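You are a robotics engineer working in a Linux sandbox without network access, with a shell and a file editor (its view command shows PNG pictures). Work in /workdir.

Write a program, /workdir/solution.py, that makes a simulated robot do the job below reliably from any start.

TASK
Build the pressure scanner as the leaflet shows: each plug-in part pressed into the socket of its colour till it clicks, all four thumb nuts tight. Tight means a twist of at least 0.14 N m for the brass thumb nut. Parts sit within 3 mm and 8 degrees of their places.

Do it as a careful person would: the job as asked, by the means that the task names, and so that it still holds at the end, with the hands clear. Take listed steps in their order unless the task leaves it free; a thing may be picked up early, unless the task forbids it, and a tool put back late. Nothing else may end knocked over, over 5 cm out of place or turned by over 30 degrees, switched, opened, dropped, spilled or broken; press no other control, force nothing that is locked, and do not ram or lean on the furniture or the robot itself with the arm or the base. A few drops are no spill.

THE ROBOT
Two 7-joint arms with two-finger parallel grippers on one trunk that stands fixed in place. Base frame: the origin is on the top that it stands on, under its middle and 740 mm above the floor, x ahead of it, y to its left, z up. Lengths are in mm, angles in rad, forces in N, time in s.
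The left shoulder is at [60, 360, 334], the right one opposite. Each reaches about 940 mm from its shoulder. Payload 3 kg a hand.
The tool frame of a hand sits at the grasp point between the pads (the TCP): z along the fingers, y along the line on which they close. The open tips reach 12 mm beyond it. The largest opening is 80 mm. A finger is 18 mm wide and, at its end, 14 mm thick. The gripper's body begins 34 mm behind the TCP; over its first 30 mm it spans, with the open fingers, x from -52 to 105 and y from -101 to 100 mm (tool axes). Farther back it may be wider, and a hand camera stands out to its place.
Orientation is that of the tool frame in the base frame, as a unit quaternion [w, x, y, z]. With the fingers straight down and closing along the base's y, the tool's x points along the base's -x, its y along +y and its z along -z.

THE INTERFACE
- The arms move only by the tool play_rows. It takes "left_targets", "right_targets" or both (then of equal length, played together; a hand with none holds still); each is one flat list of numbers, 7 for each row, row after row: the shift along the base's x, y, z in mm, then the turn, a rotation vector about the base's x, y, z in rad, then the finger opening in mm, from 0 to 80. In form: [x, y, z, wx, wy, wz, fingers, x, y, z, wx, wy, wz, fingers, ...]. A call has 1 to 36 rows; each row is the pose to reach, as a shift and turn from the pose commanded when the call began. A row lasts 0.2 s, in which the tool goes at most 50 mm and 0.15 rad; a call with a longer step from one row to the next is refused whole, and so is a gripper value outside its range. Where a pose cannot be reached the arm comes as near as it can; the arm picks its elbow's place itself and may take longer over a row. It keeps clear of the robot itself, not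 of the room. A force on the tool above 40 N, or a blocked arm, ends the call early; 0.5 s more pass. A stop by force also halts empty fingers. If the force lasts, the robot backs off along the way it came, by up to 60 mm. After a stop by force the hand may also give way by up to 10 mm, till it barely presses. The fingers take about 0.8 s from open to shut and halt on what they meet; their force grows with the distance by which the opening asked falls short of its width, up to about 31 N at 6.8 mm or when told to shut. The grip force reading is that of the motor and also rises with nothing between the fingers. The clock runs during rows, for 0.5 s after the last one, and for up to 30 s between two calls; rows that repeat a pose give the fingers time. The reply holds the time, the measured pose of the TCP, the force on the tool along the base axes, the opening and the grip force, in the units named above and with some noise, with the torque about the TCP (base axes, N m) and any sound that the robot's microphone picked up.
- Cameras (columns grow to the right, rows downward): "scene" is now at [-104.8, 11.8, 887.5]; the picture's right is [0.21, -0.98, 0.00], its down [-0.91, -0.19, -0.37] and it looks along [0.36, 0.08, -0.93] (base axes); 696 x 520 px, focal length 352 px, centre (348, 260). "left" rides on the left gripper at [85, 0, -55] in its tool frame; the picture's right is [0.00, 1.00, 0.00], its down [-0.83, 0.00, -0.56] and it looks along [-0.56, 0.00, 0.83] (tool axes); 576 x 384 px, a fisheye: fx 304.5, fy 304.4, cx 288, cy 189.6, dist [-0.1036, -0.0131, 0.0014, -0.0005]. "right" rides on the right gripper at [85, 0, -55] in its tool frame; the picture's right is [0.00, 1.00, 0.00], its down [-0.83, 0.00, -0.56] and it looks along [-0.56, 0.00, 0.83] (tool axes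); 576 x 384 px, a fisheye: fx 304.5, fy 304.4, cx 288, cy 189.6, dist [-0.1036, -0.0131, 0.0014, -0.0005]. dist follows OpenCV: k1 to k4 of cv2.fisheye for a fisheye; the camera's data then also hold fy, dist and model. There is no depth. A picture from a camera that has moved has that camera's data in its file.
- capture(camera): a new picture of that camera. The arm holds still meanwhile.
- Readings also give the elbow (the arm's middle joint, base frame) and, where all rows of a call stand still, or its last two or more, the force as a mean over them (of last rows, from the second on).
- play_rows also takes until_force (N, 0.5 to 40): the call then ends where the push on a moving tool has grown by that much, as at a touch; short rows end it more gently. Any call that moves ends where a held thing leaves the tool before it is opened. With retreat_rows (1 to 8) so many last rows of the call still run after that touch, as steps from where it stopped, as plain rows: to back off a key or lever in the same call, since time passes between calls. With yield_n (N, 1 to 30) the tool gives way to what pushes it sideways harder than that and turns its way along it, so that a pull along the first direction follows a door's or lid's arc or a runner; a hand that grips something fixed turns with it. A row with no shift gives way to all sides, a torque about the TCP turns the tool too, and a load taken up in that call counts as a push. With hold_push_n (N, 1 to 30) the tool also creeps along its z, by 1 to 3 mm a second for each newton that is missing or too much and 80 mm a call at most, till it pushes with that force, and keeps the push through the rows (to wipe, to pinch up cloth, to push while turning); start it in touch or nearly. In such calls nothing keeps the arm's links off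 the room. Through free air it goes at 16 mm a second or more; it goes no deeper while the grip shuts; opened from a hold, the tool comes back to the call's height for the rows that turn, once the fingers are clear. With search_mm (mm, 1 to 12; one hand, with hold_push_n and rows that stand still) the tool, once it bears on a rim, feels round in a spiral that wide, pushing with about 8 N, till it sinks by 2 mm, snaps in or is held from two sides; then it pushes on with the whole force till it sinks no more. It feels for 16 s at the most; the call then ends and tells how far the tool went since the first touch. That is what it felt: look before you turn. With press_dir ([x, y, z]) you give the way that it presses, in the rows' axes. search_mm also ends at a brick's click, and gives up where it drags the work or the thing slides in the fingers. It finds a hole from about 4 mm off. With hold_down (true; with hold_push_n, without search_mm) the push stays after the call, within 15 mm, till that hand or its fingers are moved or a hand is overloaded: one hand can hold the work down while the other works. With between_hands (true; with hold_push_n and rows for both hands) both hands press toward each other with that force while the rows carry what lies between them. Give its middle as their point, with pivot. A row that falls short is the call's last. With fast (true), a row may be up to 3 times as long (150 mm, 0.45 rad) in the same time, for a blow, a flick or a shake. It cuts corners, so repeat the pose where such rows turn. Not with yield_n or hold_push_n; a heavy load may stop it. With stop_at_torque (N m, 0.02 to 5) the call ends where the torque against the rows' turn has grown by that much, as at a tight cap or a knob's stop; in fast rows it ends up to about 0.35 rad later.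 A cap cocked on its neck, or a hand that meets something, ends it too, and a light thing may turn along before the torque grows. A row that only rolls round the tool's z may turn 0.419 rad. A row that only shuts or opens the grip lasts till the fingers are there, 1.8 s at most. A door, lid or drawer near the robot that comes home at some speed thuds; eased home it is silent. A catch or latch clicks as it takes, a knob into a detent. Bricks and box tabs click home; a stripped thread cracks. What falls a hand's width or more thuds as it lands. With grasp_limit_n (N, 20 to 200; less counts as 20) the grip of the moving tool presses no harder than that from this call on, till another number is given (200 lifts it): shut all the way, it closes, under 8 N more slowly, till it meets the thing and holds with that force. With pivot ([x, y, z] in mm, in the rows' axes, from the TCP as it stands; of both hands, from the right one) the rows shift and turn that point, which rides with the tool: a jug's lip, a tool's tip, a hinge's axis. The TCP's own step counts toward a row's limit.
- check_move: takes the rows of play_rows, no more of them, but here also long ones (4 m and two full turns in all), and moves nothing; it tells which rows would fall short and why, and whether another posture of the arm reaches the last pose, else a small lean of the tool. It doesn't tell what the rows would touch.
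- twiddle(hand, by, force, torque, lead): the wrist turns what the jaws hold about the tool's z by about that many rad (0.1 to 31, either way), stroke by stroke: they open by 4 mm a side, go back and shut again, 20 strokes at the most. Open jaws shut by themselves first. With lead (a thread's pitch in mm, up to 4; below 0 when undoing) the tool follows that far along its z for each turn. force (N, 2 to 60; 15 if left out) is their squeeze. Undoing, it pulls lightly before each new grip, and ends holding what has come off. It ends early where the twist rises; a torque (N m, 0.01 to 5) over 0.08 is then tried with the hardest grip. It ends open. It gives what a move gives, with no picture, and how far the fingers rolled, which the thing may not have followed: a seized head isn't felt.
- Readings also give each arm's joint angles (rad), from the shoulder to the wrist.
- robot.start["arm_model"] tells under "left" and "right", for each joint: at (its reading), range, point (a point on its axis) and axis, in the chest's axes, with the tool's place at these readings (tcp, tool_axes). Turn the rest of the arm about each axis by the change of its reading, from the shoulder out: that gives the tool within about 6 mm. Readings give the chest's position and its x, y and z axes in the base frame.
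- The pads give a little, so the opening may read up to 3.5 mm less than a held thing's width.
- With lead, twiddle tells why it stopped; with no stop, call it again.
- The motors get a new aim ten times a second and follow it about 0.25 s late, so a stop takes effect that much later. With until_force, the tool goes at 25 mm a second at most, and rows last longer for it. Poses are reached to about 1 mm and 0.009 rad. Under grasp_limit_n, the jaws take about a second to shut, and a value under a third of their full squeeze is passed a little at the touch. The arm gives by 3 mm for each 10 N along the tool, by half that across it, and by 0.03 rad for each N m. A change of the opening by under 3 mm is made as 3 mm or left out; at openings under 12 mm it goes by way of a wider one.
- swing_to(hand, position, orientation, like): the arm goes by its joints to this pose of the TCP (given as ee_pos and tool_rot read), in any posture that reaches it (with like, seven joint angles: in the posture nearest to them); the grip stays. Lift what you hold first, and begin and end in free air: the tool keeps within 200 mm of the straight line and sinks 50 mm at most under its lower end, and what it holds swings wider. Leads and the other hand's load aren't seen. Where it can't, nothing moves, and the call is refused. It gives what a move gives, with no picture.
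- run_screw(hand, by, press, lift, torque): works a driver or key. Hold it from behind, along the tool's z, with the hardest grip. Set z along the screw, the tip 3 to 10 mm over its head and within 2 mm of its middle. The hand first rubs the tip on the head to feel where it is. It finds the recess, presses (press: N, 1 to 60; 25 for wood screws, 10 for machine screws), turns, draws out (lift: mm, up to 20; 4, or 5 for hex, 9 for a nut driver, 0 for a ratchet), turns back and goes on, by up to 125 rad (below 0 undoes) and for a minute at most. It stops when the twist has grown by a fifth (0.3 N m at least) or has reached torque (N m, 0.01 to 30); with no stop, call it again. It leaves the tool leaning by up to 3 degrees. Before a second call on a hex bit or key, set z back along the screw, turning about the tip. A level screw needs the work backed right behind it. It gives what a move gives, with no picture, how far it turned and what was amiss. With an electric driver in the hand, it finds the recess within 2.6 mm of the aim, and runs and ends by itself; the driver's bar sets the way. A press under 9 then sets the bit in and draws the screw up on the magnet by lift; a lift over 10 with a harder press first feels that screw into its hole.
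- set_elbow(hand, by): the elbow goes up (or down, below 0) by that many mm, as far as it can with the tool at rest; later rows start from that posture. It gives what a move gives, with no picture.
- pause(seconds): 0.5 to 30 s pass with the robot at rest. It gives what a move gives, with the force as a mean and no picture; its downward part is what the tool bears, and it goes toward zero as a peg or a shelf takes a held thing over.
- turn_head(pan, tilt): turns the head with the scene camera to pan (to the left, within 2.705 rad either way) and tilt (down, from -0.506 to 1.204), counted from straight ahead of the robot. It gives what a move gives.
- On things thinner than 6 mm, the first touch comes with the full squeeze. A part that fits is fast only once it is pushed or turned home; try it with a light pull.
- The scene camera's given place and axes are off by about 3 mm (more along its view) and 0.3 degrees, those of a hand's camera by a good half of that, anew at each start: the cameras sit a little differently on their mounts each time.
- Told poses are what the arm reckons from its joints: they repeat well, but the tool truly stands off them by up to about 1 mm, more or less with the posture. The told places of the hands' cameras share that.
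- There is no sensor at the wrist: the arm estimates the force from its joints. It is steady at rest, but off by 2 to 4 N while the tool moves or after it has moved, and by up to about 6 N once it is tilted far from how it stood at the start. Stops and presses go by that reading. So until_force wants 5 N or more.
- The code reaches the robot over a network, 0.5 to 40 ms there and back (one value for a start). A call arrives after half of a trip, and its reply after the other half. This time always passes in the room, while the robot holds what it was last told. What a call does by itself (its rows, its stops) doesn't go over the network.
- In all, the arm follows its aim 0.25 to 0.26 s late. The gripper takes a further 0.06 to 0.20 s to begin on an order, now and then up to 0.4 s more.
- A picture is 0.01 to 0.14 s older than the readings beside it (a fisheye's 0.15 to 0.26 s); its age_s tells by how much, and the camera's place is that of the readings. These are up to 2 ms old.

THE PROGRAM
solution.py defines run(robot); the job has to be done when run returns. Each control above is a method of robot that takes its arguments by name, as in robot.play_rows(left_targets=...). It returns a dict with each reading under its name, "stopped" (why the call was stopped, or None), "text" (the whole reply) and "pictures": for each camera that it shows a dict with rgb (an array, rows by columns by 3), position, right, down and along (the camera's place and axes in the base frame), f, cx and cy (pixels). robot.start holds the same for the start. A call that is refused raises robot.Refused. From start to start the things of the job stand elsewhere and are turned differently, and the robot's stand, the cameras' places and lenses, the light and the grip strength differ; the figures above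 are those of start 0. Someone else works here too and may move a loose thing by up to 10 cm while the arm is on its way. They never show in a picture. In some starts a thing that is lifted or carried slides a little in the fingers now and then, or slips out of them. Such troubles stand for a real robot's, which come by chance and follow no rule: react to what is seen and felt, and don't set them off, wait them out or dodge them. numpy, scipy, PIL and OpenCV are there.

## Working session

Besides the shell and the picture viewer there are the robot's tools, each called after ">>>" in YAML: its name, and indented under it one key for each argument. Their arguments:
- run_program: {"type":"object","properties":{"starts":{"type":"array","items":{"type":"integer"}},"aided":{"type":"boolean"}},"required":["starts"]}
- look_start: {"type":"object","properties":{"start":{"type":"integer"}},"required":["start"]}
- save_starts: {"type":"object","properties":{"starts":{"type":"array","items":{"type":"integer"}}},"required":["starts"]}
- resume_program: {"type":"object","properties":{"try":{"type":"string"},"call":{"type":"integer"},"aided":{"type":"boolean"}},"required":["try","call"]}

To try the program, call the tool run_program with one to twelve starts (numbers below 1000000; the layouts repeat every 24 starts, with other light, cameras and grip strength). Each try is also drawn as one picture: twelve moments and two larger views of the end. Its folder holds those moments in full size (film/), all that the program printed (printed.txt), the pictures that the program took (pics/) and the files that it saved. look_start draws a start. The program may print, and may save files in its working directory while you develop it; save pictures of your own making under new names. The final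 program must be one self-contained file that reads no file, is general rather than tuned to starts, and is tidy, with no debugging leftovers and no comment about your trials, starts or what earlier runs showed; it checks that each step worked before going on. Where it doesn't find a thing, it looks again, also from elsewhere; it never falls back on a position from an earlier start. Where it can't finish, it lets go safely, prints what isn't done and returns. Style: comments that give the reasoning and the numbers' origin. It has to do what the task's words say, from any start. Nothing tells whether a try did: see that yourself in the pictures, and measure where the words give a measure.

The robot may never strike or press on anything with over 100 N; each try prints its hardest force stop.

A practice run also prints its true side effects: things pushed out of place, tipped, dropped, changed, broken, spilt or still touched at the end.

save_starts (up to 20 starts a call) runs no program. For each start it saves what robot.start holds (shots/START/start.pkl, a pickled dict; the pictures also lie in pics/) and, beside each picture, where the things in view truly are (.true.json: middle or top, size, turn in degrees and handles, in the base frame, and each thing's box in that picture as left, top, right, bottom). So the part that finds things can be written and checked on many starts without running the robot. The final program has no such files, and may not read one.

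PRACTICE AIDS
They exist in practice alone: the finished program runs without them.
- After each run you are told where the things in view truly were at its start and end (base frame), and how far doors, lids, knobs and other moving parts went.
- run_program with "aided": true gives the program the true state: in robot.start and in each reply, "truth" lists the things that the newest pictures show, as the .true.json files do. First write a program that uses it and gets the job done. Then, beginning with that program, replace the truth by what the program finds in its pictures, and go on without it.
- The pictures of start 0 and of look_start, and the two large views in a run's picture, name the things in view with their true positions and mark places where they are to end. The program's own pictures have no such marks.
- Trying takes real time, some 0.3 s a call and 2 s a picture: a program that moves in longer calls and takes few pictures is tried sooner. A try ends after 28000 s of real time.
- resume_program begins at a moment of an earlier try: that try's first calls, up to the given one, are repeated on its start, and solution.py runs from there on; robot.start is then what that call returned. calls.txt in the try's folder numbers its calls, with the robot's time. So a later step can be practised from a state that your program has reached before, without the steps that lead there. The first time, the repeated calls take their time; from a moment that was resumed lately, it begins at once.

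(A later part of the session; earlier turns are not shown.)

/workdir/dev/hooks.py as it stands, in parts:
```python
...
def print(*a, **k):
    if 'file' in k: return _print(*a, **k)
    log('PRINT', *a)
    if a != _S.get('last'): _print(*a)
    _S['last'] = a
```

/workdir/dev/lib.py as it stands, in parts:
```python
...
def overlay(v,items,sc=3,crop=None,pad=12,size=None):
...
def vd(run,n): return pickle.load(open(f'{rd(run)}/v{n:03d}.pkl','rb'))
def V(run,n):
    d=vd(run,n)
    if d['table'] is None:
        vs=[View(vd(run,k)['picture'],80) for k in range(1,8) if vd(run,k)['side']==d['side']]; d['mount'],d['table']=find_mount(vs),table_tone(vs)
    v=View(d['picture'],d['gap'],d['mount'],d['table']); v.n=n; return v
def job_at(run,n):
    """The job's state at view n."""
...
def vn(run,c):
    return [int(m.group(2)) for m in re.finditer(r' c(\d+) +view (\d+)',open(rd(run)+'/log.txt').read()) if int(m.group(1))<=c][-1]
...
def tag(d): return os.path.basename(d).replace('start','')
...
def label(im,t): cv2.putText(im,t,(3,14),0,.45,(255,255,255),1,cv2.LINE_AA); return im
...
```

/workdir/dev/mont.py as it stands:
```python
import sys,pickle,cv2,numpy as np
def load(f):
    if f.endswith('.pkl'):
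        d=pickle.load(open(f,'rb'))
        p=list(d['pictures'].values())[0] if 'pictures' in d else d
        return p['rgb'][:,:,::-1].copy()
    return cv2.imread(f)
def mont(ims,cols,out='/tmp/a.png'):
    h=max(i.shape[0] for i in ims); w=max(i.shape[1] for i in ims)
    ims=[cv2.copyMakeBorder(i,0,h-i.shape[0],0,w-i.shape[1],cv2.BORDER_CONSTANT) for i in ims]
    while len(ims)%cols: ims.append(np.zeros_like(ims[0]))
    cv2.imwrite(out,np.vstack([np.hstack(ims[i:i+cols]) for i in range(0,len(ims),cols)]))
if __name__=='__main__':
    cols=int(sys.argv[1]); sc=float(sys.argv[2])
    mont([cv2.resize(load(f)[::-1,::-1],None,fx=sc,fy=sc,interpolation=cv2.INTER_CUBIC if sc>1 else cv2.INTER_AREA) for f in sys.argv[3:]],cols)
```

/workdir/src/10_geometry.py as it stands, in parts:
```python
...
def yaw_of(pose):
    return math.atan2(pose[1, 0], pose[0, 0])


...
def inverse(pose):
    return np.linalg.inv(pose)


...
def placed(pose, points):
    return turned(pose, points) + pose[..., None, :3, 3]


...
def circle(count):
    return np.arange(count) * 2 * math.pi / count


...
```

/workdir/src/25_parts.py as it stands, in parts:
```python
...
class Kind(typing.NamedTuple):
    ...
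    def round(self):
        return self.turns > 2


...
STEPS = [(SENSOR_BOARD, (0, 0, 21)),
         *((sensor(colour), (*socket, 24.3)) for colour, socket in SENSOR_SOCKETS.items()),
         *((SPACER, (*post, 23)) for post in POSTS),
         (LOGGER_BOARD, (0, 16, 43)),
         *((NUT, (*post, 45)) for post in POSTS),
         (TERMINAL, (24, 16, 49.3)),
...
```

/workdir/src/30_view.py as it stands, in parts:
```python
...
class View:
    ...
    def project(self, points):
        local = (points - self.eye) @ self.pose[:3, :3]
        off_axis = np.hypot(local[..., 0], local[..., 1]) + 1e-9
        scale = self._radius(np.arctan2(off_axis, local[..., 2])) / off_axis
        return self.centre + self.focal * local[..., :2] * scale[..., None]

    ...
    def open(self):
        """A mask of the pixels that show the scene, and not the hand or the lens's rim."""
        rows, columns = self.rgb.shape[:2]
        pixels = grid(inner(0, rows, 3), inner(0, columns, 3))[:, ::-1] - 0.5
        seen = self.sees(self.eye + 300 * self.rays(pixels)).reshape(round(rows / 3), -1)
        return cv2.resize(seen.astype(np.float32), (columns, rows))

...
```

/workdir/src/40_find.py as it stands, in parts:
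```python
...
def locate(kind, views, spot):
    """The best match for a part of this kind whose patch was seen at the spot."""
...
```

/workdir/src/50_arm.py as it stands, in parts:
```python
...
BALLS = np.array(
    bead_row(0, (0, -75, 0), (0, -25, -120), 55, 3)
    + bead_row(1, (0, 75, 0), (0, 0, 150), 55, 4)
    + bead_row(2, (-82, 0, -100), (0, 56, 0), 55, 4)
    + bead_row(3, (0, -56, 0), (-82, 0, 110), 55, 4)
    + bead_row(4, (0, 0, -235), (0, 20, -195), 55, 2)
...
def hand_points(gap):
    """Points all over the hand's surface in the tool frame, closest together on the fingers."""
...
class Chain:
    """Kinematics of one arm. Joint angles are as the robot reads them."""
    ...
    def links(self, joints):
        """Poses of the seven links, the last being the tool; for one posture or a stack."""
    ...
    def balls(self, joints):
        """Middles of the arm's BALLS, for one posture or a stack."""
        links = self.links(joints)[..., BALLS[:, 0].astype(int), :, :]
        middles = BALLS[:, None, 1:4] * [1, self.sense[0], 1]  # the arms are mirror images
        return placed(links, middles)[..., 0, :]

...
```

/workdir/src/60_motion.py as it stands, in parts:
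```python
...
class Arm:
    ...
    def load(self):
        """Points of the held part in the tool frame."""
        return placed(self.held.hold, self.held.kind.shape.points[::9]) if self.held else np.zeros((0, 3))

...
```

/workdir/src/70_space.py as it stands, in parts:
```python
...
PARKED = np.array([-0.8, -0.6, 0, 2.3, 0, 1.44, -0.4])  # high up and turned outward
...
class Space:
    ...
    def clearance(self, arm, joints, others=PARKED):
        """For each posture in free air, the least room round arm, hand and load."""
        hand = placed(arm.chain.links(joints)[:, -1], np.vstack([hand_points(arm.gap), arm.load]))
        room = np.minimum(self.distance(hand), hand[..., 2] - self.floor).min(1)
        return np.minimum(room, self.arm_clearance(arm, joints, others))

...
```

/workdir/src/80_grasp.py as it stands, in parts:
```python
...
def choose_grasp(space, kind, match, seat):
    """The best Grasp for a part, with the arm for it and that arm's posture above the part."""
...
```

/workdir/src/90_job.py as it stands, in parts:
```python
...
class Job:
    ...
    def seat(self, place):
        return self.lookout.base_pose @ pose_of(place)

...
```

>>> run_program:
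  starts: [17,22,48,28,37,25]
  aided: true

```text
start 17: the program ran to its end; ended at 1650 s after 875 calls; force stops 0; side effects: none; picture: runs/040_start17/film.png
truly, at the start (base frame, mm): scanner base middle [247.0, 136.0, 28.0], turned 179.0 degrees; sensor board middle [211.0, 410.0, 18.0], turned -44.0 degrees; logger board middle [378.0, 351.0, 20.0], turned -92.0 degrees; steel spacer middle [504.0, -182.0, 10.0], turned -48.0 degrees; steel spacer middle [191.0, 10.0, 10.0], turned -168.0 degrees; steel spacer middle [391.0, -116.0, 10.0], turned -6.0 degrees; steel spacer middle [136.0, -210.0, 10.0], turned 157.0 degrees; red pressure sensor middle [404.0, -182.0, 12.0], turned 4.0 degrees; yellow pressure sensor middle [243.0, 31.0, 12.0], turned -19.0 degrees; blue pressure sensor middle [365.0, 25.0, 12.0], turned -72.0 degrees; white pressure sensor middle [309.0, -202.0, 12.0], turned 150.0 degrees; controller module middle [369.0, -226.0, 8.0], turned -153.0 degrees; terminal block middle [42.0, 126.0, 10.0], turned 162.0 degrees; brass thumb nut middle [373.0, 244.0, 6.0], turned -113.0 degrees; brass thumb nut middle [42.0, 77.0, 6.0], turned -102.0 degrees; brass thumb nut middle [114.0, 98.0, 6.0], turned -2.0 degrees
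truly, at the end (base frame, mm): scanner base middle [251.0, 129.0, 28.0], turned 179.0 degrees; sensor board middle [252.0, 129.0, 28.0], turned 180.0 degrees; logger board middle [252.0, 113.0, 49.0], turned 179.0 degrees; red pressure sensor middle [300.0, 160.0, 37.0], turned 180.0 degrees; yellow pressure sensor middle [268.0, 161.0, 37.0], turned -1.0 degrees; blue pressure sensor middle [236.0, 161.0, 37.0], turned 0.0 degrees; white pressure sensor middle [204.0, 161.0, 37.0], turned 180.0 degrees; controller module middle [268.0, 113.0, 58.0], turned 179.0 degrees; terminal block middle [228.0, 114.0, 60.0], turned 180.0 degrees; brass thumb nut middle [313.0, 89.0, 51.0], turned -165.0 degrees; brass thumb nut middle [313.0, 137.0, 51.0], turned -169.0 degrees; brass thumb nut middle [189.0, 90.0, 51.0], turned -91.0 degrees; brass thumb nut middle [189.0, 138.0, 51.0], turned -148.0 degrees
Trying again: the sensor board is no longer where it was.
The pressure scanner is built.

start 22: the program ran to its end; ended at 1414 s after 789 calls; force stops 7, the hardest at 50 N; side effects: none; picture: runs/040_start22/film.png
truly, at the start (base frame, mm): scanner base middle [266.0, 104.0, 28.0], turned -83.0 degrees; sensor board middle [256.0, 316.0, 22.0], turned -42.0 degrees; logger board middle [70.0, 205.0, 6.0], turned -119.0 degrees; steel spacer middle [167.0, 128.0, 10.0], turned 140.0 degrees; steel spacer middle [88.0, 78.0, 10.0], turned 23.0 degrees; steel spacer middle [183.0, 161.0, 10.0], turned -9.0 degrees; steel spacer middle [369.0, -53.0, 10.0], turned -44.0 degrees; red pressure sensor middle [269.0, -186.0, 9.0], turned -52.0 degrees; yellow pressure sensor middle [143.0, 43.0, 12.0], turned -10.0 degrees; blue pressure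 sensor middle [261.0, -167.0, 11.0], turned -161.0 degrees; white pressure sensor middle [126.0, -72.0, 12.0], turned -12.0 degrees; controller module middle [308.0, -55.0, 11.0], turned 55.0 degrees; terminal block middle [70.0, -216.0, 10.0], turned 77.0 degrees; brass thumb nut middle [130.0, 96.0, 6.0], turned -57.0 degrees; brass thumb nut middle [383.0, 134.0, 6.0], turned -43.0 degrees; brass thumb nut middle [69.0, 38.0, 6.0], turned 96.0 degrees
truly, at the end (base frame, mm): scanner base middle [269.0, 100.0, 28.0], turned -82.0 degrees; sensor board middle [270.0, 99.0, 28.0], turned -82.0 degrees; logger board middle [284.0, 103.0, 49.0], turned -83.0 degrees; steel spacer middle [269.0, 38.0, 33.0], turned 0.0 degrees; steel spacer middle [317.0, 44.0, 33.0], turned -29.0 degrees; red pressure sensor middle [232.0, 143.0, 37.0], turned 98.0 degrees; yellow pressure sensor middle [236.0, 111.0, 37.0], turned -82.0 degrees; blue pressure sensor middle [240.0, 79.0, 37.0], turned 98.0 degrees; white pressure sensor middle [244.0, 47.0, 37.0], turned 98.0 degrees; controller module middle [282.0, 119.0, 58.0], turned 97.0 degrees; terminal block middle [287.0, 79.0, 60.0], turned -83.0 degrees; brass thumb nut middle [269.0, 37.0, 51.0], turned -147.0 degrees; brass thumb nut middle [317.0, 44.0, 51.0], turned -60.0 degrees; brass thumb nut middle [253.0, 160.0, 51.0], turned -109.0 degrees; brass thumb nut middle [301.0, 167.0, 51.0], turned 12.0 degrees
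Trying again: the arm was stopped on its way.
Trying again: something lies where the logger board was to be laid.
Trying again: the arm was stopped on its way.
Trying again: the controller did not go home.
The pressure scanner is built.

start 48: the program ran to its end; ended at 1292 s after 737 calls; force stops 1, the hardest at 40 N; side effects: none; picture: runs/040_start48/film.png
truly, at the start (base frame, mm): scanner base middle [299.0, -36.0, 28.0], turned -89.0 degrees; sensor board middle [149.0, 67.0, 8.0], turned 84.0 degrees; logger board middle [313.0, 331.0, 14.0], turned -107.0 degrees; steel spacer middle [403.0, 130.0, 10.0], turned 47.0 degrees; steel spacer middle [294.0, -308.0, 10.0], turned 60.0 degrees; steel spacer middle [422.0, -91.0, 10.0], turned 149.0 degrees; steel spacer middle [175.0, -39.0, 10.0], turned 92.0 degrees; red pressure sensor middle [177.0, -180.0, 12.0], turned -73.0 degrees; yellow pressure sensor middle [54.0, -154.0, 12.0], turned 172.0 degrees; blue pressure sensor middle [231.0, 230.0, 12.0], turned 23.0 degrees; white pressure sensor middle [336.0, 98.0, 12.0], turned -88.0 degrees; controller module middle [114.0, -98.0, 8.0], turned -16.0 degrees; terminal block middle [190.0, -73.0, 10.0], turned -65.0 degrees; brass thumb nut middle [263.0, 121.0, 6.0], turned -152.0 degrees; brass thumb nut middle [291.0, 74.0, 6.0], turned -154.0 degrees; brass thumb nut middle [352.0, 141.0, 6.0], turned 80.0 degrees
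truly, at the end (base frame, mm): scanner base middle [296.0, -35.0, 28.0], turned -91.0 degrees; sensor board middle [295.0, -34.0, 28.0], turned -91.0 degrees; logger board middle [312.0, -35.0, 49.0], turned -91.0 degrees; steel spacer middle [286.0, -96.0, 33.0], turned 147.0 degrees; steel spacer middle [335.0, -98.0, 33.0], turned 111.0 degrees; red pressure sensor middle [264.0, 15.0, 37.0], turned 88.0 degrees; yellow pressure sensor middle [263.0, -17.0, 37.0], turned 88.0 degrees; blue pressure sensor middle [263.0, -49.0, 37.0], turned 89.0 degrees; white pressure sensor middle [262.0, -81.0, 37.0], turned -91.0 degrees; controller module middle [313.0, -19.0, 58.0], turned 88.0 degrees; terminal block middle [312.0, -59.0, 60.0], turned -92.0 degrees; brass thumb nut middle [286.0, -97.0, 51.0], turned -178.0 degrees; brass thumb nut middle [289.0, 27.0, 51.0], turned 167.0 degrees; brass thumb nut middle [337.0, 26.0, 51.0], turned 65.0 degrees; brass thumb nut middle [334.0, -98.0, 51.0], turned 0.0 degrees
Trying again: the arm was stopped on its way.
Trying again: the terminal block has shifted in the fingers.
Trying again: the terminal block cannot be fitted as it is held.
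Trying again: the terminal block has shifted in the fingers.
The pressure scanner is built.

start 28: the program ran to its end; ended at 1226 s after 730 calls; force stops 0; side effects: none; picture: runs/040_start28/film.png
truly, at the start (base frame, mm): scanner base middle [336.0, 13.0, 28.0], turned -85.0 degrees; sensor board middle [200.0, 207.0, 21.0], turned 125.0 degrees; logger board middle [448.0, 283.0, 14.0], turned -159.0 degrees; steel spacer middle [145.0, -75.0, 10.0], turned -165.0 degrees; steel spacer middle [138.0, -173.0, 10.0], turned 5.0 degrees; steel spacer middle [83.0, -134.0, 10.0], turned -145.0 degrees; steel spacer middle [188.0, -96.0, 10.0], turned 142.0 degrees; red pressure sensor middle [461.0, -318.0, 12.0], turned 102.0 degrees; yellow pressure sensor middle [392.0, -219.0, 12.0], turned -15.0 degrees; blue pressure sensor middle [38.0, -169.0, 12.0], turned -31.0 degrees; white pressure sensor middle [319.0, -204.0, 12.0], turned 157.0 degrees; controller module middle [495.0, -270.0, 8.0], turned -5.0 degrees; terminal block middle [189.0, 30.0, 10.0], turned -159.0 degrees; brass thumb nut middle [137.0, 34.0, 6.0], turned 50.0 degrees; brass thumb nut middle [410.0, -149.0, 6.0], turned -106.0 degrees; brass thumb nut middle [217.0, -28.0, 6.0], turned 92.0 degrees
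truly, at the end (base frame, mm): scanner base middle [337.0, 17.0, 28.0], turned -85.0 degrees; sensor board middle [338.0, 18.0, 28.0], turned -85.0 degrees; logger board middle [354.0, 19.0, 49.0], turned -85.0 degrees; steel spacer middle [324.0, 79.0, 33.0], turned -130.0 degrees; steel spacer middle [335.0, -45.0, 33.0], turned -79.0 degrees; steel spacer middle [382.0, -41.0, 33.0], turned 147.0 degrees; red pressure sensor middle [302.0, 63.0, 37.0], turned 95.0 degrees; yellow pressure sensor middle [305.0, 31.0, 37.0], turned -85.0 degrees; blue pressure sensor middle [307.0, -1.0, 37.0], turned 95.0 degrees; white pressure sensor middle [310.0, -33.0, 37.0], turned 95.0 degrees; controller module middle [352.0, 35.0, 58.0], turned 95.0 degrees; terminal block middle [356.0, -5.0, 60.0], turned 95.0 degrees; brass thumb nut middle [335.0, -45.0, 51.0], turned -53.0 degrees; brass thumb nut middle [372.0, 82.0, 51.0], turned -167.0 degrees; brass thumb nut middle [324.0, 78.0, 51.0], turned 57.0 degrees; brass thumb nut middle [382.0, -41.0, 51.0], turned 30.0 degrees
Trying again: the white sensor has shifted in the fingers.
The pressure scanner is built.

start 37: the program ran to its end; ended at 1500 s after 863 calls; force stops 0; side effects: none; picture: runs/040_start37/film.png
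truly, at the start (base frame, mm): scanner base middle [332.0, 165.0, 28.0], turned 21.0 degrees; sensor board middle [116.0, 170.0, 8.0], turned -177.0 degrees; logger board middle [313.0, 381.0, 20.0], turned -71.0 degrees; steel spacer middle [329.0, 33.0, 10.0], turned 37.0 degrees; steel spacer middle [159.0, 1.0, 10.0], turned 44.0 degrees; steel spacer middle [85.0, -71.0, 10.0], turned 180.0 degrees; steel spacer middle [386.0, -188.0, 10.0], turned 3.0 degrees; red pressure sensor middle [104.0, 40.0, 12.0], turned -126.0 degrees; yellow pressure sensor middle [177.0, -82.0, 12.0], turned -55.0 degrees; blue pressure sensor middle [130.0, -100.0, 12.0], turned -104.0 degrees; white pressure sensor middle [276.0, -260.0, 12.0], turned 45.0 degrees; controller module middle [481.0, -96.0, 8.0], turned 163.0 degrees; terminal block middle [206.0, 56.0, 10.0], turned 178.0 degrees; brass thumb nut middle [194.0, 261.0, 6.0], turned 168.0 degrees; brass thumb nut middle [374.0, -36.0, 6.0], turned -148.0 degrees; brass thumb nut middle [309.0, -175.0, 6.0], turned -31.0 degrees
truly, at the end (base frame, mm): scanner base middle [326.0, 158.0, 28.0], turned 23.0 degrees; sensor board middle [326.0, 157.0, 28.0], turned 23.0 degrees; logger board middle [320.0, 171.0, 49.0], turned 23.0 degrees; red pressure sensor middle [294.0, 109.0, 37.0], turned -157.0 degrees; yellow pressure sensor middle [324.0, 121.0, 37.0], turned 23.0 degrees; blue pressure sensor middle [353.0, 133.0, 37.0], turned 23.0 degrees; white pressure sensor middle [383.0, 146.0, 37.0], turned -157.0 degrees; controller module middle [305.0, 165.0, 58.0], turned -158.0 degrees; terminal block middle [342.0, 181.0, 60.0], turned -157.0 degrees; brass thumb nut middle [368.0, 218.0, 51.0], turned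 132.0 degrees; brass thumb nut middle [387.0, 174.0, 51.0], turned -136.0 degrees; brass thumb nut middle [254.0, 170.0, 51.0], turned -102.0 degrees; brass thumb nut middle [272.0, 126.0, 51.0], turned -83.0 degrees
Trying again: the fingers did not get down round the sensor board.
Trying again: the arm was stopped on its way.
Trying again: the fingers did not get down round the sensor board.
Trying again: the blue sensor has shifted in the fingers.
Trying again: the yellow sensor has shifted in the fingers.
Trying again: the red sensor is no longer where it was.
Trying again: the spacer has shifted in the fingers.
Trying again: the logger board has shifted in the fingers.
Trying again: the logger board slipped out of the fingers.
Trying again: the controller slipped out of the fingers.
The pressure scanner is built.

start 25: the program ran to its end; ended at 1395 s after 796 calls; force stops 0; side effects: none; picture: runs/040_start25/film.png
truly, at the start (base frame, mm): scanner base middle [300.0, -80.0, 28.0], turned -90.0 degrees; sensor board middle [150.0, 168.0, 8.0], turned 116.0 degrees; logger board middle [454.0, 215.0, 6.0], turned -89.0 degrees; steel spacer middle [334.0, -181.0, 10.0], turned 55.0 degrees; steel spacer middle [76.0, -111.0, 10.0], turned 119.0 degrees; steel spacer middle [406.0, -111.0, 10.0], turned 121.0 degrees; steel spacer middle [395.0, -444.0, 10.0], turned -155.0 degrees; red pressure sensor middle [56.0, -72.0, 12.0], turned 145.0 degrees; yellow pressure sensor middle [78.0, -230.0, 12.0], turned -24.0 degrees; blue pressure sensor middle [254.0, 22.0, 12.0], turned -84.0 degrees; white pressure sensor middle [421.0, -151.0, 12.0], turned -166.0 degrees; controller module middle [418.0, -261.0, 8.0], turned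 32.0 degrees; terminal block middle [34.0, -175.0, 10.0], turned 89.0 degrees; brass thumb nut middle [187.0, -159.0, 6.0], turned 92.0 degrees; brass thumb nut middle [95.0, 1.0, 6.0], turned -155.0 degrees; brass thumb nut middle [178.0, -223.0, 6.0], turned -172.0 degrees
truly, at the end (base frame, mm): scanner base middle [302.0, -82.0, 28.0], turned -90.0 degrees; sensor board middle [303.0, -83.0, 28.0], turned -90.0 degrees; logger board middle [318.0, -83.0, 49.0], turned -90.0 degrees; steel spacer middle [342.0, -145.0, 33.0], turned 65.0 degrees; steel spacer middle [293.0, -144.0, 33.0], turned 154.0 degrees; red pressure sensor middle [271.0, -35.0, 37.0], turned 90.0 degrees; yellow pressure sensor middle [271.0, -67.0, 37.0], turned 90.0 degrees; blue pressure sensor middle [271.0, -99.0, 37.0], turned -90.0 degrees; white pressure sensor middle [271.0, -131.0, 37.0], turned 89.0 degrees; controller module middle [318.0, -67.0, 58.0], turned -89.0 degrees; terminal block middle [318.0, -107.0, 60.0], turned -89.0 degrees; brass thumb nut middle [342.0, -144.0, 51.0], turned 83.0 degrees; brass thumb nut middle [294.0, -20.0, 51.0], turned 66.0 degrees; brass thumb nut middle [294.0, -144.0, 51.0], turned 171.0 degrees; brass thumb nut middle [342.0, -20.0, 51.0], turned -87.0 degrees
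Trying again: the arm was stopped on its way.
The pressure scanner is built.
```

```bash
cd /workdir; dev/lg 040 -g 'swing.*STOP|!! (?!call)|above 40|exceed' | cut -c1-190; grep -h STOP runs/040_start{22,48}/log.txt | grep -v "as much as was asked\|sank\|torque" | cut -c1-230
```

```text
17:c50 !! pick Setback the sensor board is no longer where it was
22:c311 . swing r [467.3 -348.3 81.5] F [-8.9 0.5 6.9] gap 19.5 STOP stopped (right hand): the force on the tool passed its limit at 49 N (the readings are from after the stop); t
22:c311 !! lay_down Setback the arm was stopped on its way
22:c315 !! lay_down Setback something lies where the logger board was to be laid
22:c317 . swing r [479.5 -401.7 93.5] F [-5.7 1.7 3.4] gap 19.4 STOP stopped (right hand): the force on the tool passed its limit at 50 N (the readings are from after the stop); t
22:c317 !! lay_down Setback the arm was stopped on its way
22:c612 . swing r [456. -323.2 83.3] F [-3.1 1.7 1.5] gap 16.8 STOP stopped (right hand): the force on the tool passed its limit at 40 N (the readings are from after the stop); t
22:c612 !! lay_down Setback the arm was stopped on its way
22:c613 . swing r [463.4 -333.1 85.4] F [-3.1 2.1 -0.5] gap 16.8 STOP stopped (right hand): the force on the tool passed its limit at 40 N (the readings are from after the stop); t
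22:c613 !! lay_down Setback the arm was stopped on its way
22:c614 . swing r [455.8 -380.8 67.7] F [1.6 0.5 -1.5] gap 16.8 STOP stopped (right hand): the force on the tool passed its limit at 40 N (the readings are from after the stop); t
22:c614 !! lay_down Setback the arm was stopped on its way
22:c776 !! insert Setback the controller did not go home
25:c107 !! pick Setback the arm was stopped on its way
28:c81 !! see_hold Setback the white sensor has shifted in the fingers
37:c32 !! pick Setback the fingers did not get down round the sensor board
37:c41 !! pick Setback the arm was stopped on its way
37:c53 !! pick Setback the fingers did not get down round the sensor board
37:c142 !! see_hold Setback the blue sensor has shifted in the fingers
37:c176 !! see_hold Setback the yellow sensor has shifted in the fingers
37:c216 !! pick Setback the red sensor is no longer where it was
37:c224 !! pick Setback the red sensor is no longer where it was
37:c233 !! pick Setback the red sensor is no longer where it was
37:c295 !! see_hold Setback the spacer has shifted in the fingers
37:c392 !! see_hold Setback the logger board has shifted in the fingers
37:c411 !! pick Setback the logger board slipped out of the fingers
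37:c828 !! pick Setback the controller slipped out of the fingers
48:c110 . swing r [261.2 -288.1 48.8] F [-2.1 0.2 0.5] gap 26.1 STOP stopped (right hand): the force on the tool passed its limit at 40 N (the readings are from after the stop); t
48:c110 !! pick Setback the arm was stopped on its way
48:c649 !! see_hold Setback the terminal block has shifted in the fingers
48:c652 !! line_up Setback the terminal block cannot be fitted as it is held
48:c675 !! see_hold Setback the terminal block has shifted in the fingers
48:c677 !! see_hold Setback the terminal block has shifted in the fingers
 564.0 c311    . swing r [ 467.3 -348.3   81.5] F [-8.9  0.5  6.9] gap 19.5  STOP stopped (right hand): the force on the tool passed its limit at 49 N (the readings are from after the stop); t 
 568.3 c314    . play_ r [ 443.1 -410.4   64.8] F [-7.4  1.4  3.3] gap 19.5  STOP stopped in row 1 (right hand): the force on the tool passed its limit at 41 N (the readings are from after the 
 574.5 c317    . swing r [ 479.5 -401.7   93.5] F [-5.7  1.7  3.4] gap 19.4  STOP stopped (right hand): the force on the tool passed its limit at 50 N (the readings are from after the stop); t 
1077.5 c612    . swing r [ 456.  -323.2   83.3] F [-3.1  1.7  1.5] gap 16.8  STOP stopped (right hand): the force on the tool passed its limit at 40 N (the readings are from after the stop); t 
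1081.0 c613    . swing r [ 463.4 -333.1   85.4] F [-3.1  2.1 -0.5] gap 16.8  STOP stopped (right hand): the force on the tool passed its limit at 40 N (the readings are from after the stop); t 
1085.1 c614    . swing r [ 455.8 -380.8   67.7] F [ 1.6  0.5 -1.5] gap 16.8  STOP stopped (right hand): the force on the tool passed its limit at 40 N (the readings are from after the stop); t 
1092.5 c618    . play_ r [ 482.6 -465.3   60.5] F [-2.2  1.4  1. ] gap 16.8  STOP stopped in row 1 (right hand): the force on the tool passed its limit at 40 N (the readings are from after the 
 202.4 c110    . swing r [ 261.2 -288.1   48.8] F [-2.1  0.2  0.5] gap 26.1  STOP stopped (right hand): the force on the tool passed its limit at 40 N (the readings are from after the stop); t 
```

```bash
cd /workdir && dev/lg 040_22 309 320 -a | cut -c1-130;  dev/lg 040_48 108 113 -a | cut -c1-150; cat > /tmp/t.py <<'E'
exec(open('/workdir/dev/lib.py').read())
ims=[]
def draw(r,n,k=None):
    v=V(r,n); P=vd(r,k or max(n,8))['things']['leaflet']; im=overlay(v,[],sc=1.2)
    c=np.array([[0,-210,0],[0,210,0],[300,210,0],[300,-210,0],[0,-210,0.]])
    for a,b in zip(c,c[1:]):
        for p in v.project(placed(P,np.linspace(a,b,40))): cv2.circle(im,tuple((p*1.2).astype(int)),1,(255,0,255),-1)
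    ims.append(label(im,f'{r} {n}')); return P
for r in ('040_22','039_22','040_48'):
    P=vd(r,8)['things']['leaflet']; print(r,P[:3,3],np.degrees(yaw_of(P)))
draw('040_22',2); draw('040_22',3); draw('040_22',vn('040_22',313)); draw('040_22',vn('040_22',617)); draw('040_48',vn('040_48',109)); draw('040_48',vn('040_48',109)-1)
mont(ims,2)
E
python3 /tmp/t.py
```

```text
c309 . swing r [212.5 141.4 110. ] F [0.7 1.2 -0.3] gap 19.5
c310 . swing r [376.2 -348.2 113.1] F [2.7 2. 0.5] gap 19.4
c311 . swing r [467.3 -348.3 81.5] F [-8.9 0.5 6.9] gap 19.5 STOP stopped (right hand): the force on the tool passed its limit at 
c311 !! lay_down Setback the arm was stopped on its way
c311 PRINT Trying again: the arm was stopped on its way.
c311 STEP 9 logger board (0, 16, 43)
c312 . swing r [443.8 -409.5 73. ] F [-19.6 2.7 17.8] gap 19.5
c313 view 82 right [542.9 -407.1 97.4]
c313 hold f0.00 e0.06 c-0.99 [-0. 0.3 0. ] 0 | slid f0.00 e0.24 c-0.97 [0.1 0.1 -2.4] 11 TRUE [0.2 1. -0.3] tilt 26
c314 . play_ r [443.1 -410.4 64.8] F [-7.4 1.4 3.3] gap 19.5 STOP the force on the tool passed its limit at 41 N (the readings are
c315 . play_ r [443. -410.1 62.9] F [-3.8 1.2 0.5] gap 19.5 uf STOP touch
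c315 !! lay_down Setback something lies where the logger board was to be laid
c315 PRINT Trying again: something lies where the logger board was to be laid.
c316 . play_ r [443.2 -410.1 97. ] F [1.2 0. -2.2] gap 19.4 uf
c316 STEP 9 logger board (0, 16, 43)
c317 . swing r [479.5 -401.7 93.5] F [-5.7 1.7 3.4] gap 19.4 STOP stopped (right hand): the force on the tool passed its limit at 
c317 !! lay_down Setback the arm was stopped on its way
c317 PRINT Trying again: the arm was stopped on its way.
c317 STEP 9 logger board (0, 16, 43)
c318 . swing r [415.9 -319.6 68.2] F [1.4 -0.8 -0.6] gap 19.4
c319 view 83 right [516.6 -317.7 84.1]
c319 hold f0.00 e0.06 c-0.99 [0.2 0.6 0. ] 0 | slid f0.00 e0.24 c-0.96 [0.1 0.1 -2.4] 11 TRUE [0.4 1.2 -0.1] tilt 21
c320 . play_ r [416.1 -320.4 51.1] F [-4.4 1.1 9.7] gap 19.4
c108 . play_ r [317.2 -625.1 466.5] F [-0.1 0.4 -0.5] gap 26.1
c109 . swing l [317.2 624.8 467.1] F [-1.2 -0.7 -0.3] gap 22.2
c110 . swing r [261.2 -288.1 48.8] F [-2.1 0.2 0.5] gap 26.1 STOP stopped (right hand): the force on the tool passed its limit at 40 N (the readings a
c110 !! pick Setback the arm was stopped on its way
c110 PRINT Trying again: the arm was stopped on its way.
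c111 . play_ r [261.4 -287.7 99.6] F [-1.5 1.1 -0.6] gap 26.1 uf
c111 STEP 3 yellow sensor (-16, -32, 24.3)
c112 . swing r [112.8 -129. 88.5] F [-0.7 0.3 1. ] gap 26.1
c113 view 32 right [103.3 -129.5 187.4]
040_22 [445.08  -9.69   0.  ] 8.59436692696235
039_22 [445.08  -9.69   0.  ] 8.59436692696235
040_48 [486.44 -25.13   0.  ] -9.740282517223998
```

View /tmp/a.png

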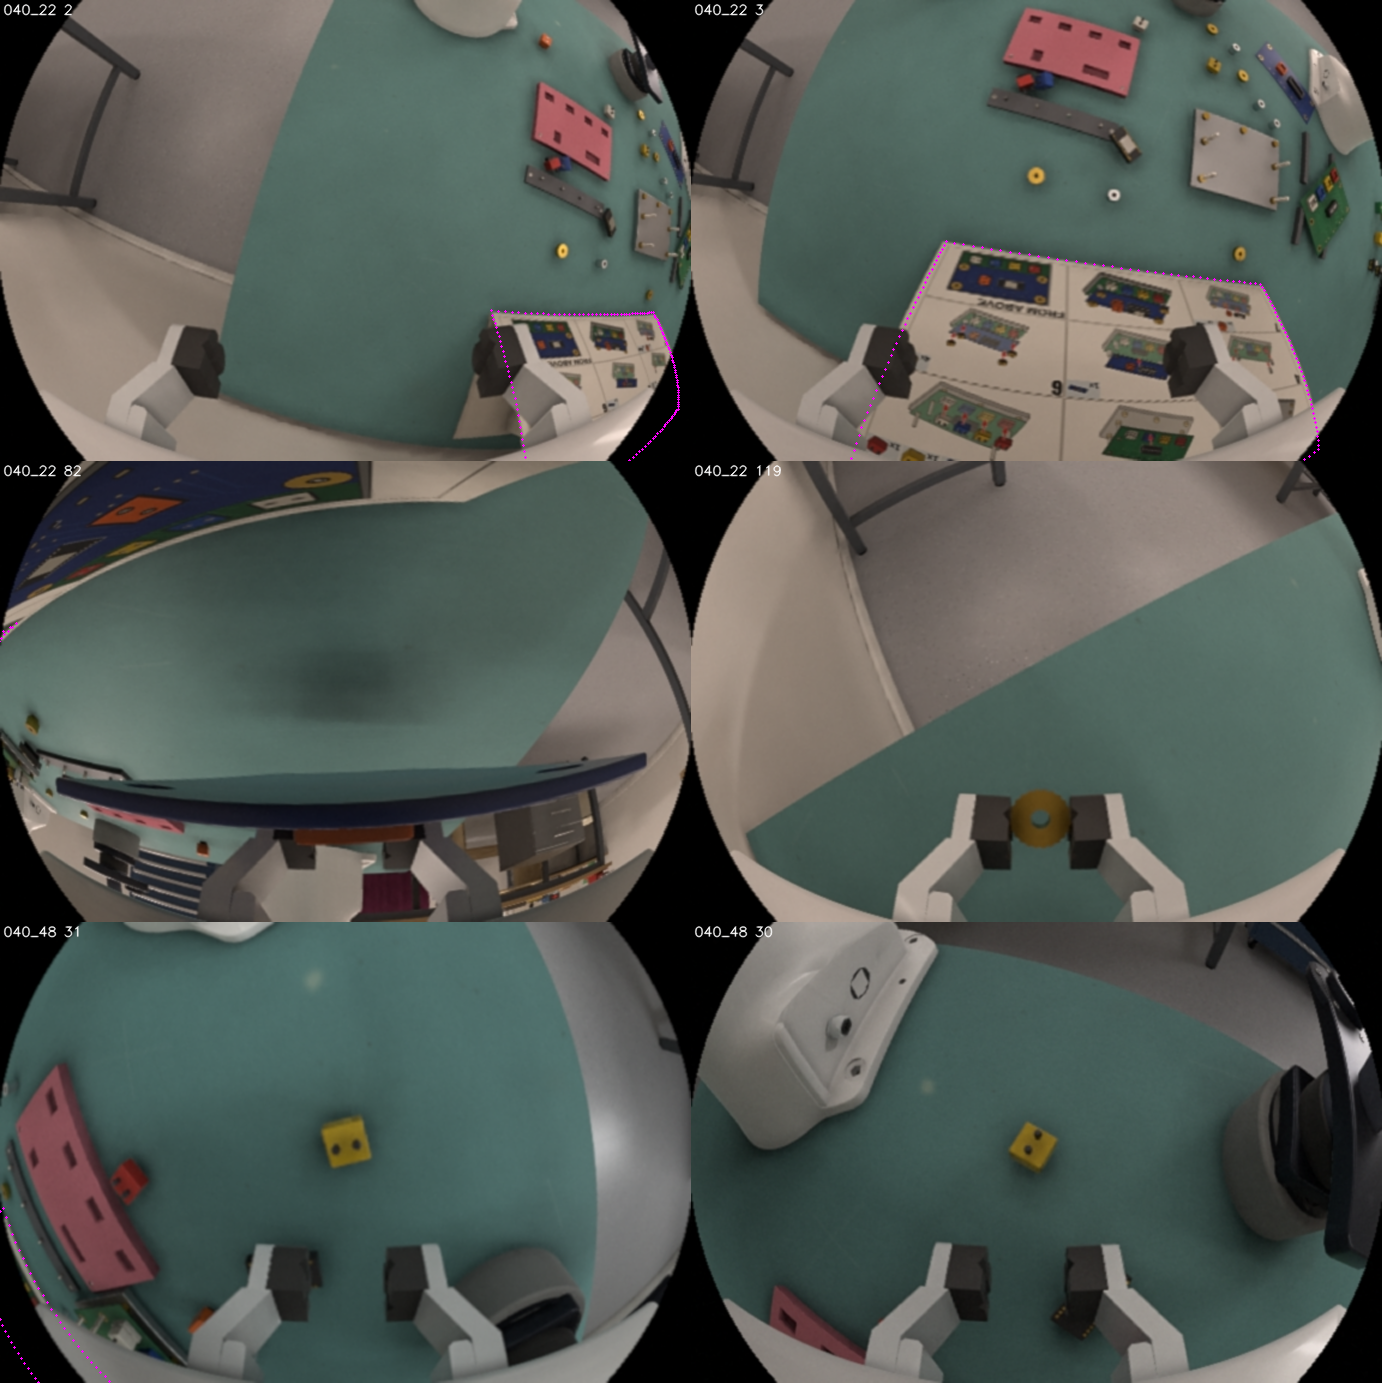

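```bash
cd /workdir && dev/lg 040_48 100 108 -g GRASP; cat > /tmp/t.py <<'E'
exec(open('/workdir/dev/lib.py').read())
j=job_at('040_22',82); s=j.space; a=j.arm; print(s.things['room'][1][:3,3])
for n in (82,83,119):
    q=np.array(vd('040_22',n)['joints']['right']); b=a.chain.balls(q); k=(b[:,0]+BALLS[:,4]).argmax(); T=a.chain.links(q)[-1]; h=placed(T,hand_points(20))
    print(n,q,'ball',k,b[k],b[k,0]+BALLS[k,4],'hand',h[h[:,0].argmax()],'z',T[:3,2], s.clearance(a,q[None]))
j=job_at('040_48',31); s=j.space; print(s.things['room'][1][:3,3])
vs=[V('040_48',30),V('040_48',31)]; K=STEPS[3][0]
m=locate(K,vs,np.array([t['centre'] for t in vd('040_48',31)['truth'] if 'yellow' in t['name']][0]))
g,a,q=choose_grasp(s,K,m,j.seat(STEPS[3][1])); print(a.side,q)
for Q in np.linspace(PARKED,q,9): print(a.chain.links(Q)[-1][:3,3], s.clearance(a,Q[None]))
for r in glob.glob('/tmp/corner_*'): print(r[12:-3],pickle.load(open(r,'rb'))[:2],end='; ')
E
python3 /tmp/t.py; ls runs/040_start22/film
```

```text
c107 GRASP right cost 0.0 square True lay 0.00 open 26.0 [52.7 -154.2 19.5] yaw -8 tilt 180.0 room [9.7]
[ 687. -529.    0.]
82 [-0.17  0.22  0.05  2.55 -0.08  0.68 -3.21] ball 23 [ 519.75 -409.28  307.27] 565.7514400597682 hand [ 568.87 -420.95  101.16] z [-0.31 -0.   -0.95] [29.98]
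83 [ 0.03  0.22  0.07  2.57  0.04  0.75 -3.08] ball 23 [ 513.09 -320.39  295.45] 559.0851929864855 hand [ 543.62 -332.63   85.81] z [-0.39  0.   -0.92] [25.45]
119 [ 0.22  0.47 -0.21  2.28 -0.73  1.05 -0.46] ball 23 [ 576.82 -304.41  228.42] 622.8221641355768 hand [ 631.17 -410.03  146.6 ] z [-0.38 -0.65 -0.65] [24.19]
[ 735. -580.    0.]
right [ 2.22  0.18 -0.83  2.83 -2.53 -0.23  0.95]
[ 317.58 -624.91  466.77] [58.81]
[ 391.48 -610.75  420.37] [76.94]
[ 479.51 -543.68  376.5 ] [81.36]
[ 543.4  -415.24  328.31] [74.7]
[ 539.55 -248.75  270.62] [33.58]
[447.91 -98.96 204.57] [42.96]
[293.81 -25.2  139.26] [52.42]
[140.6  -53.12  89.34] [33.62]
[  52.68 -154.17   69.49] [9.72]
039_3 [ 735 -679]; 031_6 [ 735 -577]; 034_23 [ 687 -478]; 035_2 [ 732 -679]; 038_12 [ 735 -529]; 031_8 [ 732 -679]; 028_1 [ 735 -679]; 031_14 [ 732 -577]; 028_4 [ 735 -577]; 028_5 [ 732 -676]; 034_11 [ 735 -580]; 038_10 [ 735 -778]; 039_22 [ 687 -529]; 034_20 [ 735 -529]; 028_19 [ 732 -577]; 039_9 [ 735 -580]; 034_18 [ 735 -478]; 039_15 [ 684 -628]; 028_0 [ 735 -577]; 038_16 [ 735 -676]; 028_13 [ 732 -481]; 039_21 [ 732 -676]; 034_7 [ 735 -580]; 039_17 [ 735 -478]; 00_0s.png
01_49s.png
02_92s.png
03_147s.png
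04_240s.png
05_334s.png
06_509s.png
07_661s.png
08_814s.png
09_1004s.png
10_1175s.png
11_1414s.png
```

View /workdir/runs/040_start22/film.png

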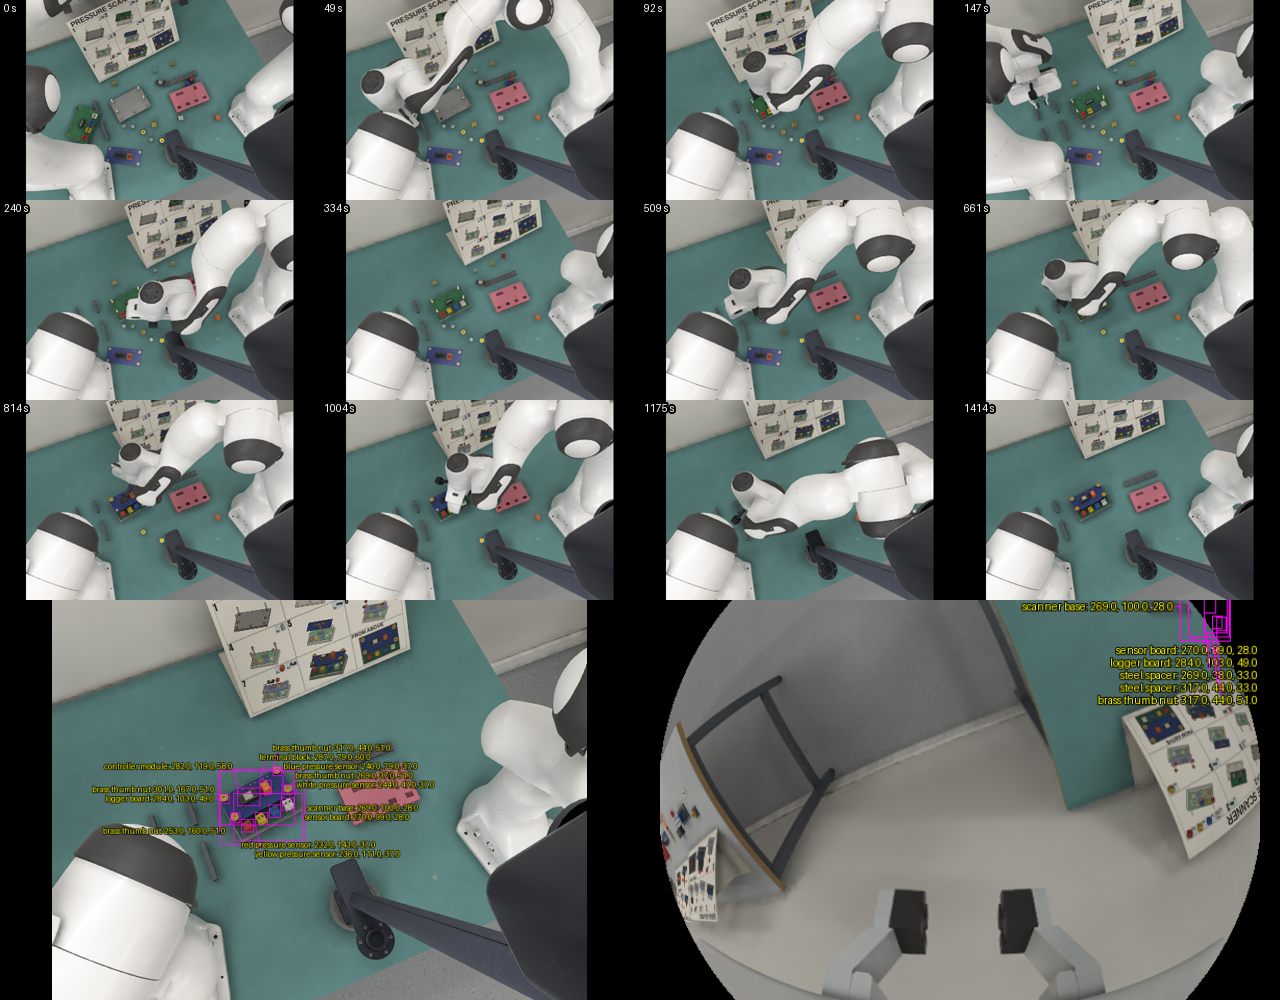

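```bash
cd /workdir && for f in runs/0[234]*/log.txt; do grep -H "passed its limit" $f | sed 's/runs.//; s/.log.txt//; s/STOP.*limit//; s/(the read.*//' | tr -s ' ' | cut -c1-130; done; cat > /tmp/t.py <<'E'
exec(open('/workdir/dev/lib.py').read())
st=pickle.load(open('/workdir/shots/0/start.pkl','rb')); CH={s:Chain(st['arm_model'][s],st['chest position']) for s in('left','right')}
for d in sorted(glob.glob('/workdir/runs/03[489]_*')+glob.glob('/workdir/runs/040_*')):
    out=[]
    for f in sorted(glob.glob(d+'/v*.pkl'))[7:]:
        D=pickle.load(open(f,'rb')); P=D['things']['leaflet']; T=CH[D['side']].links(np.array(D['joints'][D['side']]))[-1]
        h=placed(inverse(P)@T,hand_points(D['gap'])); h=h[(h[:,0]>0)&(h[:,0]<297)&(np.abs(h[:,1])<470)]
        if len(h) and h[:,2].min()<3 and h[:,2].max()>-8: k=h[:,2].argmin(); out.append(f"{f[-7:-4]}:{h[k].round().astype(int).tolist()}")
    if out: print(tag(d),P[:2,3],*out[:8])
E
python3 /tmp/t.py
```

```text
028_start0: 951.5 c619 . play_ l [310.1 -56.9 69.8] F [-0.3 -0.8 2.2] gap 15.1 at 40 N 
028_start1: 109.6 c65 . play_ r [ 266.1 -128.2 44.2] F [-0.2 -1. 0.3] gap 17.2 {'hold_push_n': 29} at 40 N 
028_start1:1141.7 c699 . play_ l [318.9 -58.1 73.7] F [-2.1 1.1 2.2] gap 19.2 {'until_force': 12} at 40 N 
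028_start19: 233.7 c147 . play_ r [256.7 52.3 44. ] F [-0.6 -0.2 -0.1] gap 17.1 {'hold_push_n': 29} at 40 N 
028_start4: 52.5 c30 . play_ r [196.3 204.4 33.5] F [-0.4 2.1 -0.1] gap 22.3 {'until_force': 6} at 40 N 
031_start14:1129.3 c633 . swing r [ 255.1 -131.6 88.1] F [-2.3 0.8 -2.2] gap 25.7 at 40 N 
038_start12:1217.7 c719 . play_ l [299. 53.7 74.7] F [-2.5 -0.1 3.7] gap 19.2 {'hold_push_n': 12, 'search_mm': 4} at 40 N 
038_start16: 847.0 c489 . play_ l [212.3 -13.9 63.3] F [-0.1 -1.8 -1.1] gap 15.9 {'stop_at_torque': 0.6} at 40 N 
038_start16:1088.9 c637 . play_ l [254.7 15.8 63.3] F [-0.2 0.5 -2.1] gap 15.8 {'stop_at_torque': 0.6} at 40 N 
038_start22: 261.9 c150 . play_ r [233.5 117.9 42.2] F [1.4 0.2 0.1] gap 17.2 {'until_force': 28} at 40 N 
040_start22: 564.0 c311 . swing r [ 467.3 -348.3 81.5] F [-8.9 0.5 6.9] gap 19.5 at 49 N 
040_start22: 568.3 c314 . play_ r [ 443.1 -410.4 64.8] F [-7.4 1.4 3.3] gap 19.5 at 41 N 
040_start22: 574.5 c317 . swing r [ 479.5 -401.7 93.5] F [-5.7 1.7 3.4] gap 19.4 at 50 N 
040_start22:1077.5 c612 . swing r [ 456. -323.2 83.3] F [-3.1 1.7 1.5] gap 16.8 at 40 N 
040_start22:1081.0 c613 . swing r [ 463.4 -333.1 85.4] F [-3.1 2.1 -0.5] gap 16.8 at 40 N 
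040_start22:1085.1 c614 . swing r [ 455.8 -380.8 67.7] F [ 1.6 0.5 -1.5] gap 16.8 at 40 N 
040_start22:1092.5 c618 . play_ r [ 482.6 -465.3 60.5] F [-2.2 1.4 1. ] gap 16.8 at 40 N 
040_start48: 202.4 c110 . swing r [ 261.2 -288.1 48.8] F [-2.1 0.2 0.5] gap 26.1 at 40 N 
034_11 [461.3   66.99] 016:[163, -383, -39] 017:[154, -373, -8] 130:[190, -335, -33] 131:[166, -347, -10] 134:[74, -374, -19] 184:[101, 246, -8] 220:[162, -418, -38] 221:[155, -429, -12]
034_18 [497.63  93.32] 022:[146, 333, -96] 023:[189, 355, -83] 024:[161, 329, -1] 025:[145, 310, -81] 026:[103, 309, -107] 027:[144, 327, -93] 028:[188, 354, -84] 029:[163, 346, -9]
034_2 [483.69 -22.49] 043:[115, -337, 1] 044:[164, -365, -15] 045:[142, -376, 2] 059:[124, -368, -16] 060:[171, -408, -22] 062:[124, -434, -7] 063:[81, -435, -32]
034_20 [474.42  38.97] 055:[149, -275, -16] 086:[217, 371, -28] 087:[130, 240, -22] 088:[87, 238, -48] 104:[93, -452, -33] 105:[141, -418, -13] 108:[65, -457, -9]
034_23 [433.39  93.69] 055:[221, -407, -88] 056:[183, -432, -75] 057:[173, -409, -43] 058:[79, -468, -20] 059:[37, -470, -49] 069:[163, -275, -9] 070:[133, -280, -24] 071:[89, -279, -49]
034_7 [489.9    8.16] 012:[77, -426, -21] 013:[227, -466, -48] 015:[142, -450, -28] 016:[100, -449, -52] 048:[142, -355, -3] 051:[73, -334, -19]
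038_10 [ 475.98 -272.51] 026:[159, 397, 2] 029:[74, 401, -19] 051:[74, 467, -17] 059:[159, 367, 3] 061:[118, 411, 2] 062:[75, 410, -22] 081:[74, 357, 0] 084:[227, 332, -42]
038_12 [479.93 191.26] 023:[205, -342, -64] 024:[208, -355, -89] 025:[172, -403, -87] 026:[128, -403, -113] 120:[251, -445, -9]
038_15 [430.31 -28.08] 015:[152, -314, -21] 017:[131, -333, -6] 018:[88, -332, -32] 045:[123, -467, -5] 046:[80, -468, -31] 047:[171, -445, -47] 049:[134, -369, -22] 050:[89, -367, -46]
038_16 [ 471.19 -181.54] 043:[70, -7, 1] 049:[67, 237, -10] 068:[179, 418, -95] 069:[212, 408, -91] 070:[190, 303, -78] 071:[173, 309, -94] 072:[129, 309, -118] 078:[75, 332, -18]
038_22 [445.08  -9.69] 051:[120, -254, -9] 052:[78, -255, -32]
038_9 [482.79 -86.58] 029:[61, -286, 3] 043:[187, 363, -136] 044:[203, 451, -80] 045:[201, 358, -142] 046:[207, 337, -115] 047:[204, 464, -95] 048:[194, 380, -127] 049:[150, 378, -153]
039_15 [430.32 -28.33] 015:[170, -320, -15] 017:[131, -331, -7] 018:[88, -331, -32] 042:[120, -464, -58] 043:[168, -459, -48] 045:[140, -444, -33] 046:[97, -442, -59] 122:[164, -413, -114]
039_21 [ 466.69 -108.  ] 072:[59, 369, 1] 094:[123, 257, -8] 095:[79, 256, -31] 116:[147, -369, 1] 117:[126, -381, -9] 118:[83, -381, -35]
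039_22 [444.78 -11.66] 053:[208, 333, -59] 054:[162, 253, -36] 056:[125, 360, -7] 057:[81, 360, -31] 088:[130, -337, -17] 089:[104, -441, -39] 090:[191, -408, -6] 093:[84, -419, -21]
039_3 [456.  -82.5] 015:[121, -416, -4] 018:[118, -413, -4] 019:[74, -413, -28] 043:[166, 278, -22] 044:[174, 243, -32] 045:[133, 244, -56] 046:[177, 438, -146] 047:[223, 453, -144]
039_9 [482.32 -94.7 ] 022:[176, -285, -31] 023:[161, -314, -39] 025:[130, -364, -16] 026:[86, -364, -41] 041:[224, 437, -146] 042:[201, 458, -74] 043:[201, 452, -138] 077:[237, 404, -168]
040_17 [475.39 146.55] 012:[114, -412, -42] 013:[197, -430, -17] 016:[215, -460, -14] 017:[231, -376, -42] 019:[145, -400, -31] 020:[102, -400, -57] 047:[141, -342, -1] 056:[64, -240, -3]
040_22 [445.08  -9.69] 029:[214, 364, -54] 030:[178, 340, -38] 031:[158, 324, -22] 032:[140, 276, -11] 033:[97, 276, -37] 082:[120, -399, -5] 083:[101, -308, -3] 119:[189, -424, -34]
040_25 [ 489.69 -139.37] 082:[219, 365, -30] 084:[146, 366, -53] 085:[102, 367, -78] 109:[175, 423, -93] 110:[214, 362, -136] 111:[188, 358, -62] 112:[173, 357, -78] 113:[131, 357, -103]
040_28 [494.85 -14.2 ] 033:[175, 394, -60] 034:[147, 469, 0] 035:[149, 408, -49] 036:[105, 407, -74] 046:[158, -311, -17] 047:[137, -292, -27] 048:[94, -293, -53] 078:[89, 335, -3]
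040_37 [495.46 147.45] 070:[121, -383, -36] 071:[147, -411, -11] 167:[80, -269, -4]
040_48 [486.44 -25.13] 036:[129, 278, -7] 037:[142, 273, -3] 091:[66, -273, -10] 119:[100, 339, -27] 122:[99, 340, -46] 123:[57, 341, -72] 125:[195, 411, -5] 126:[192, 411, -7]
```

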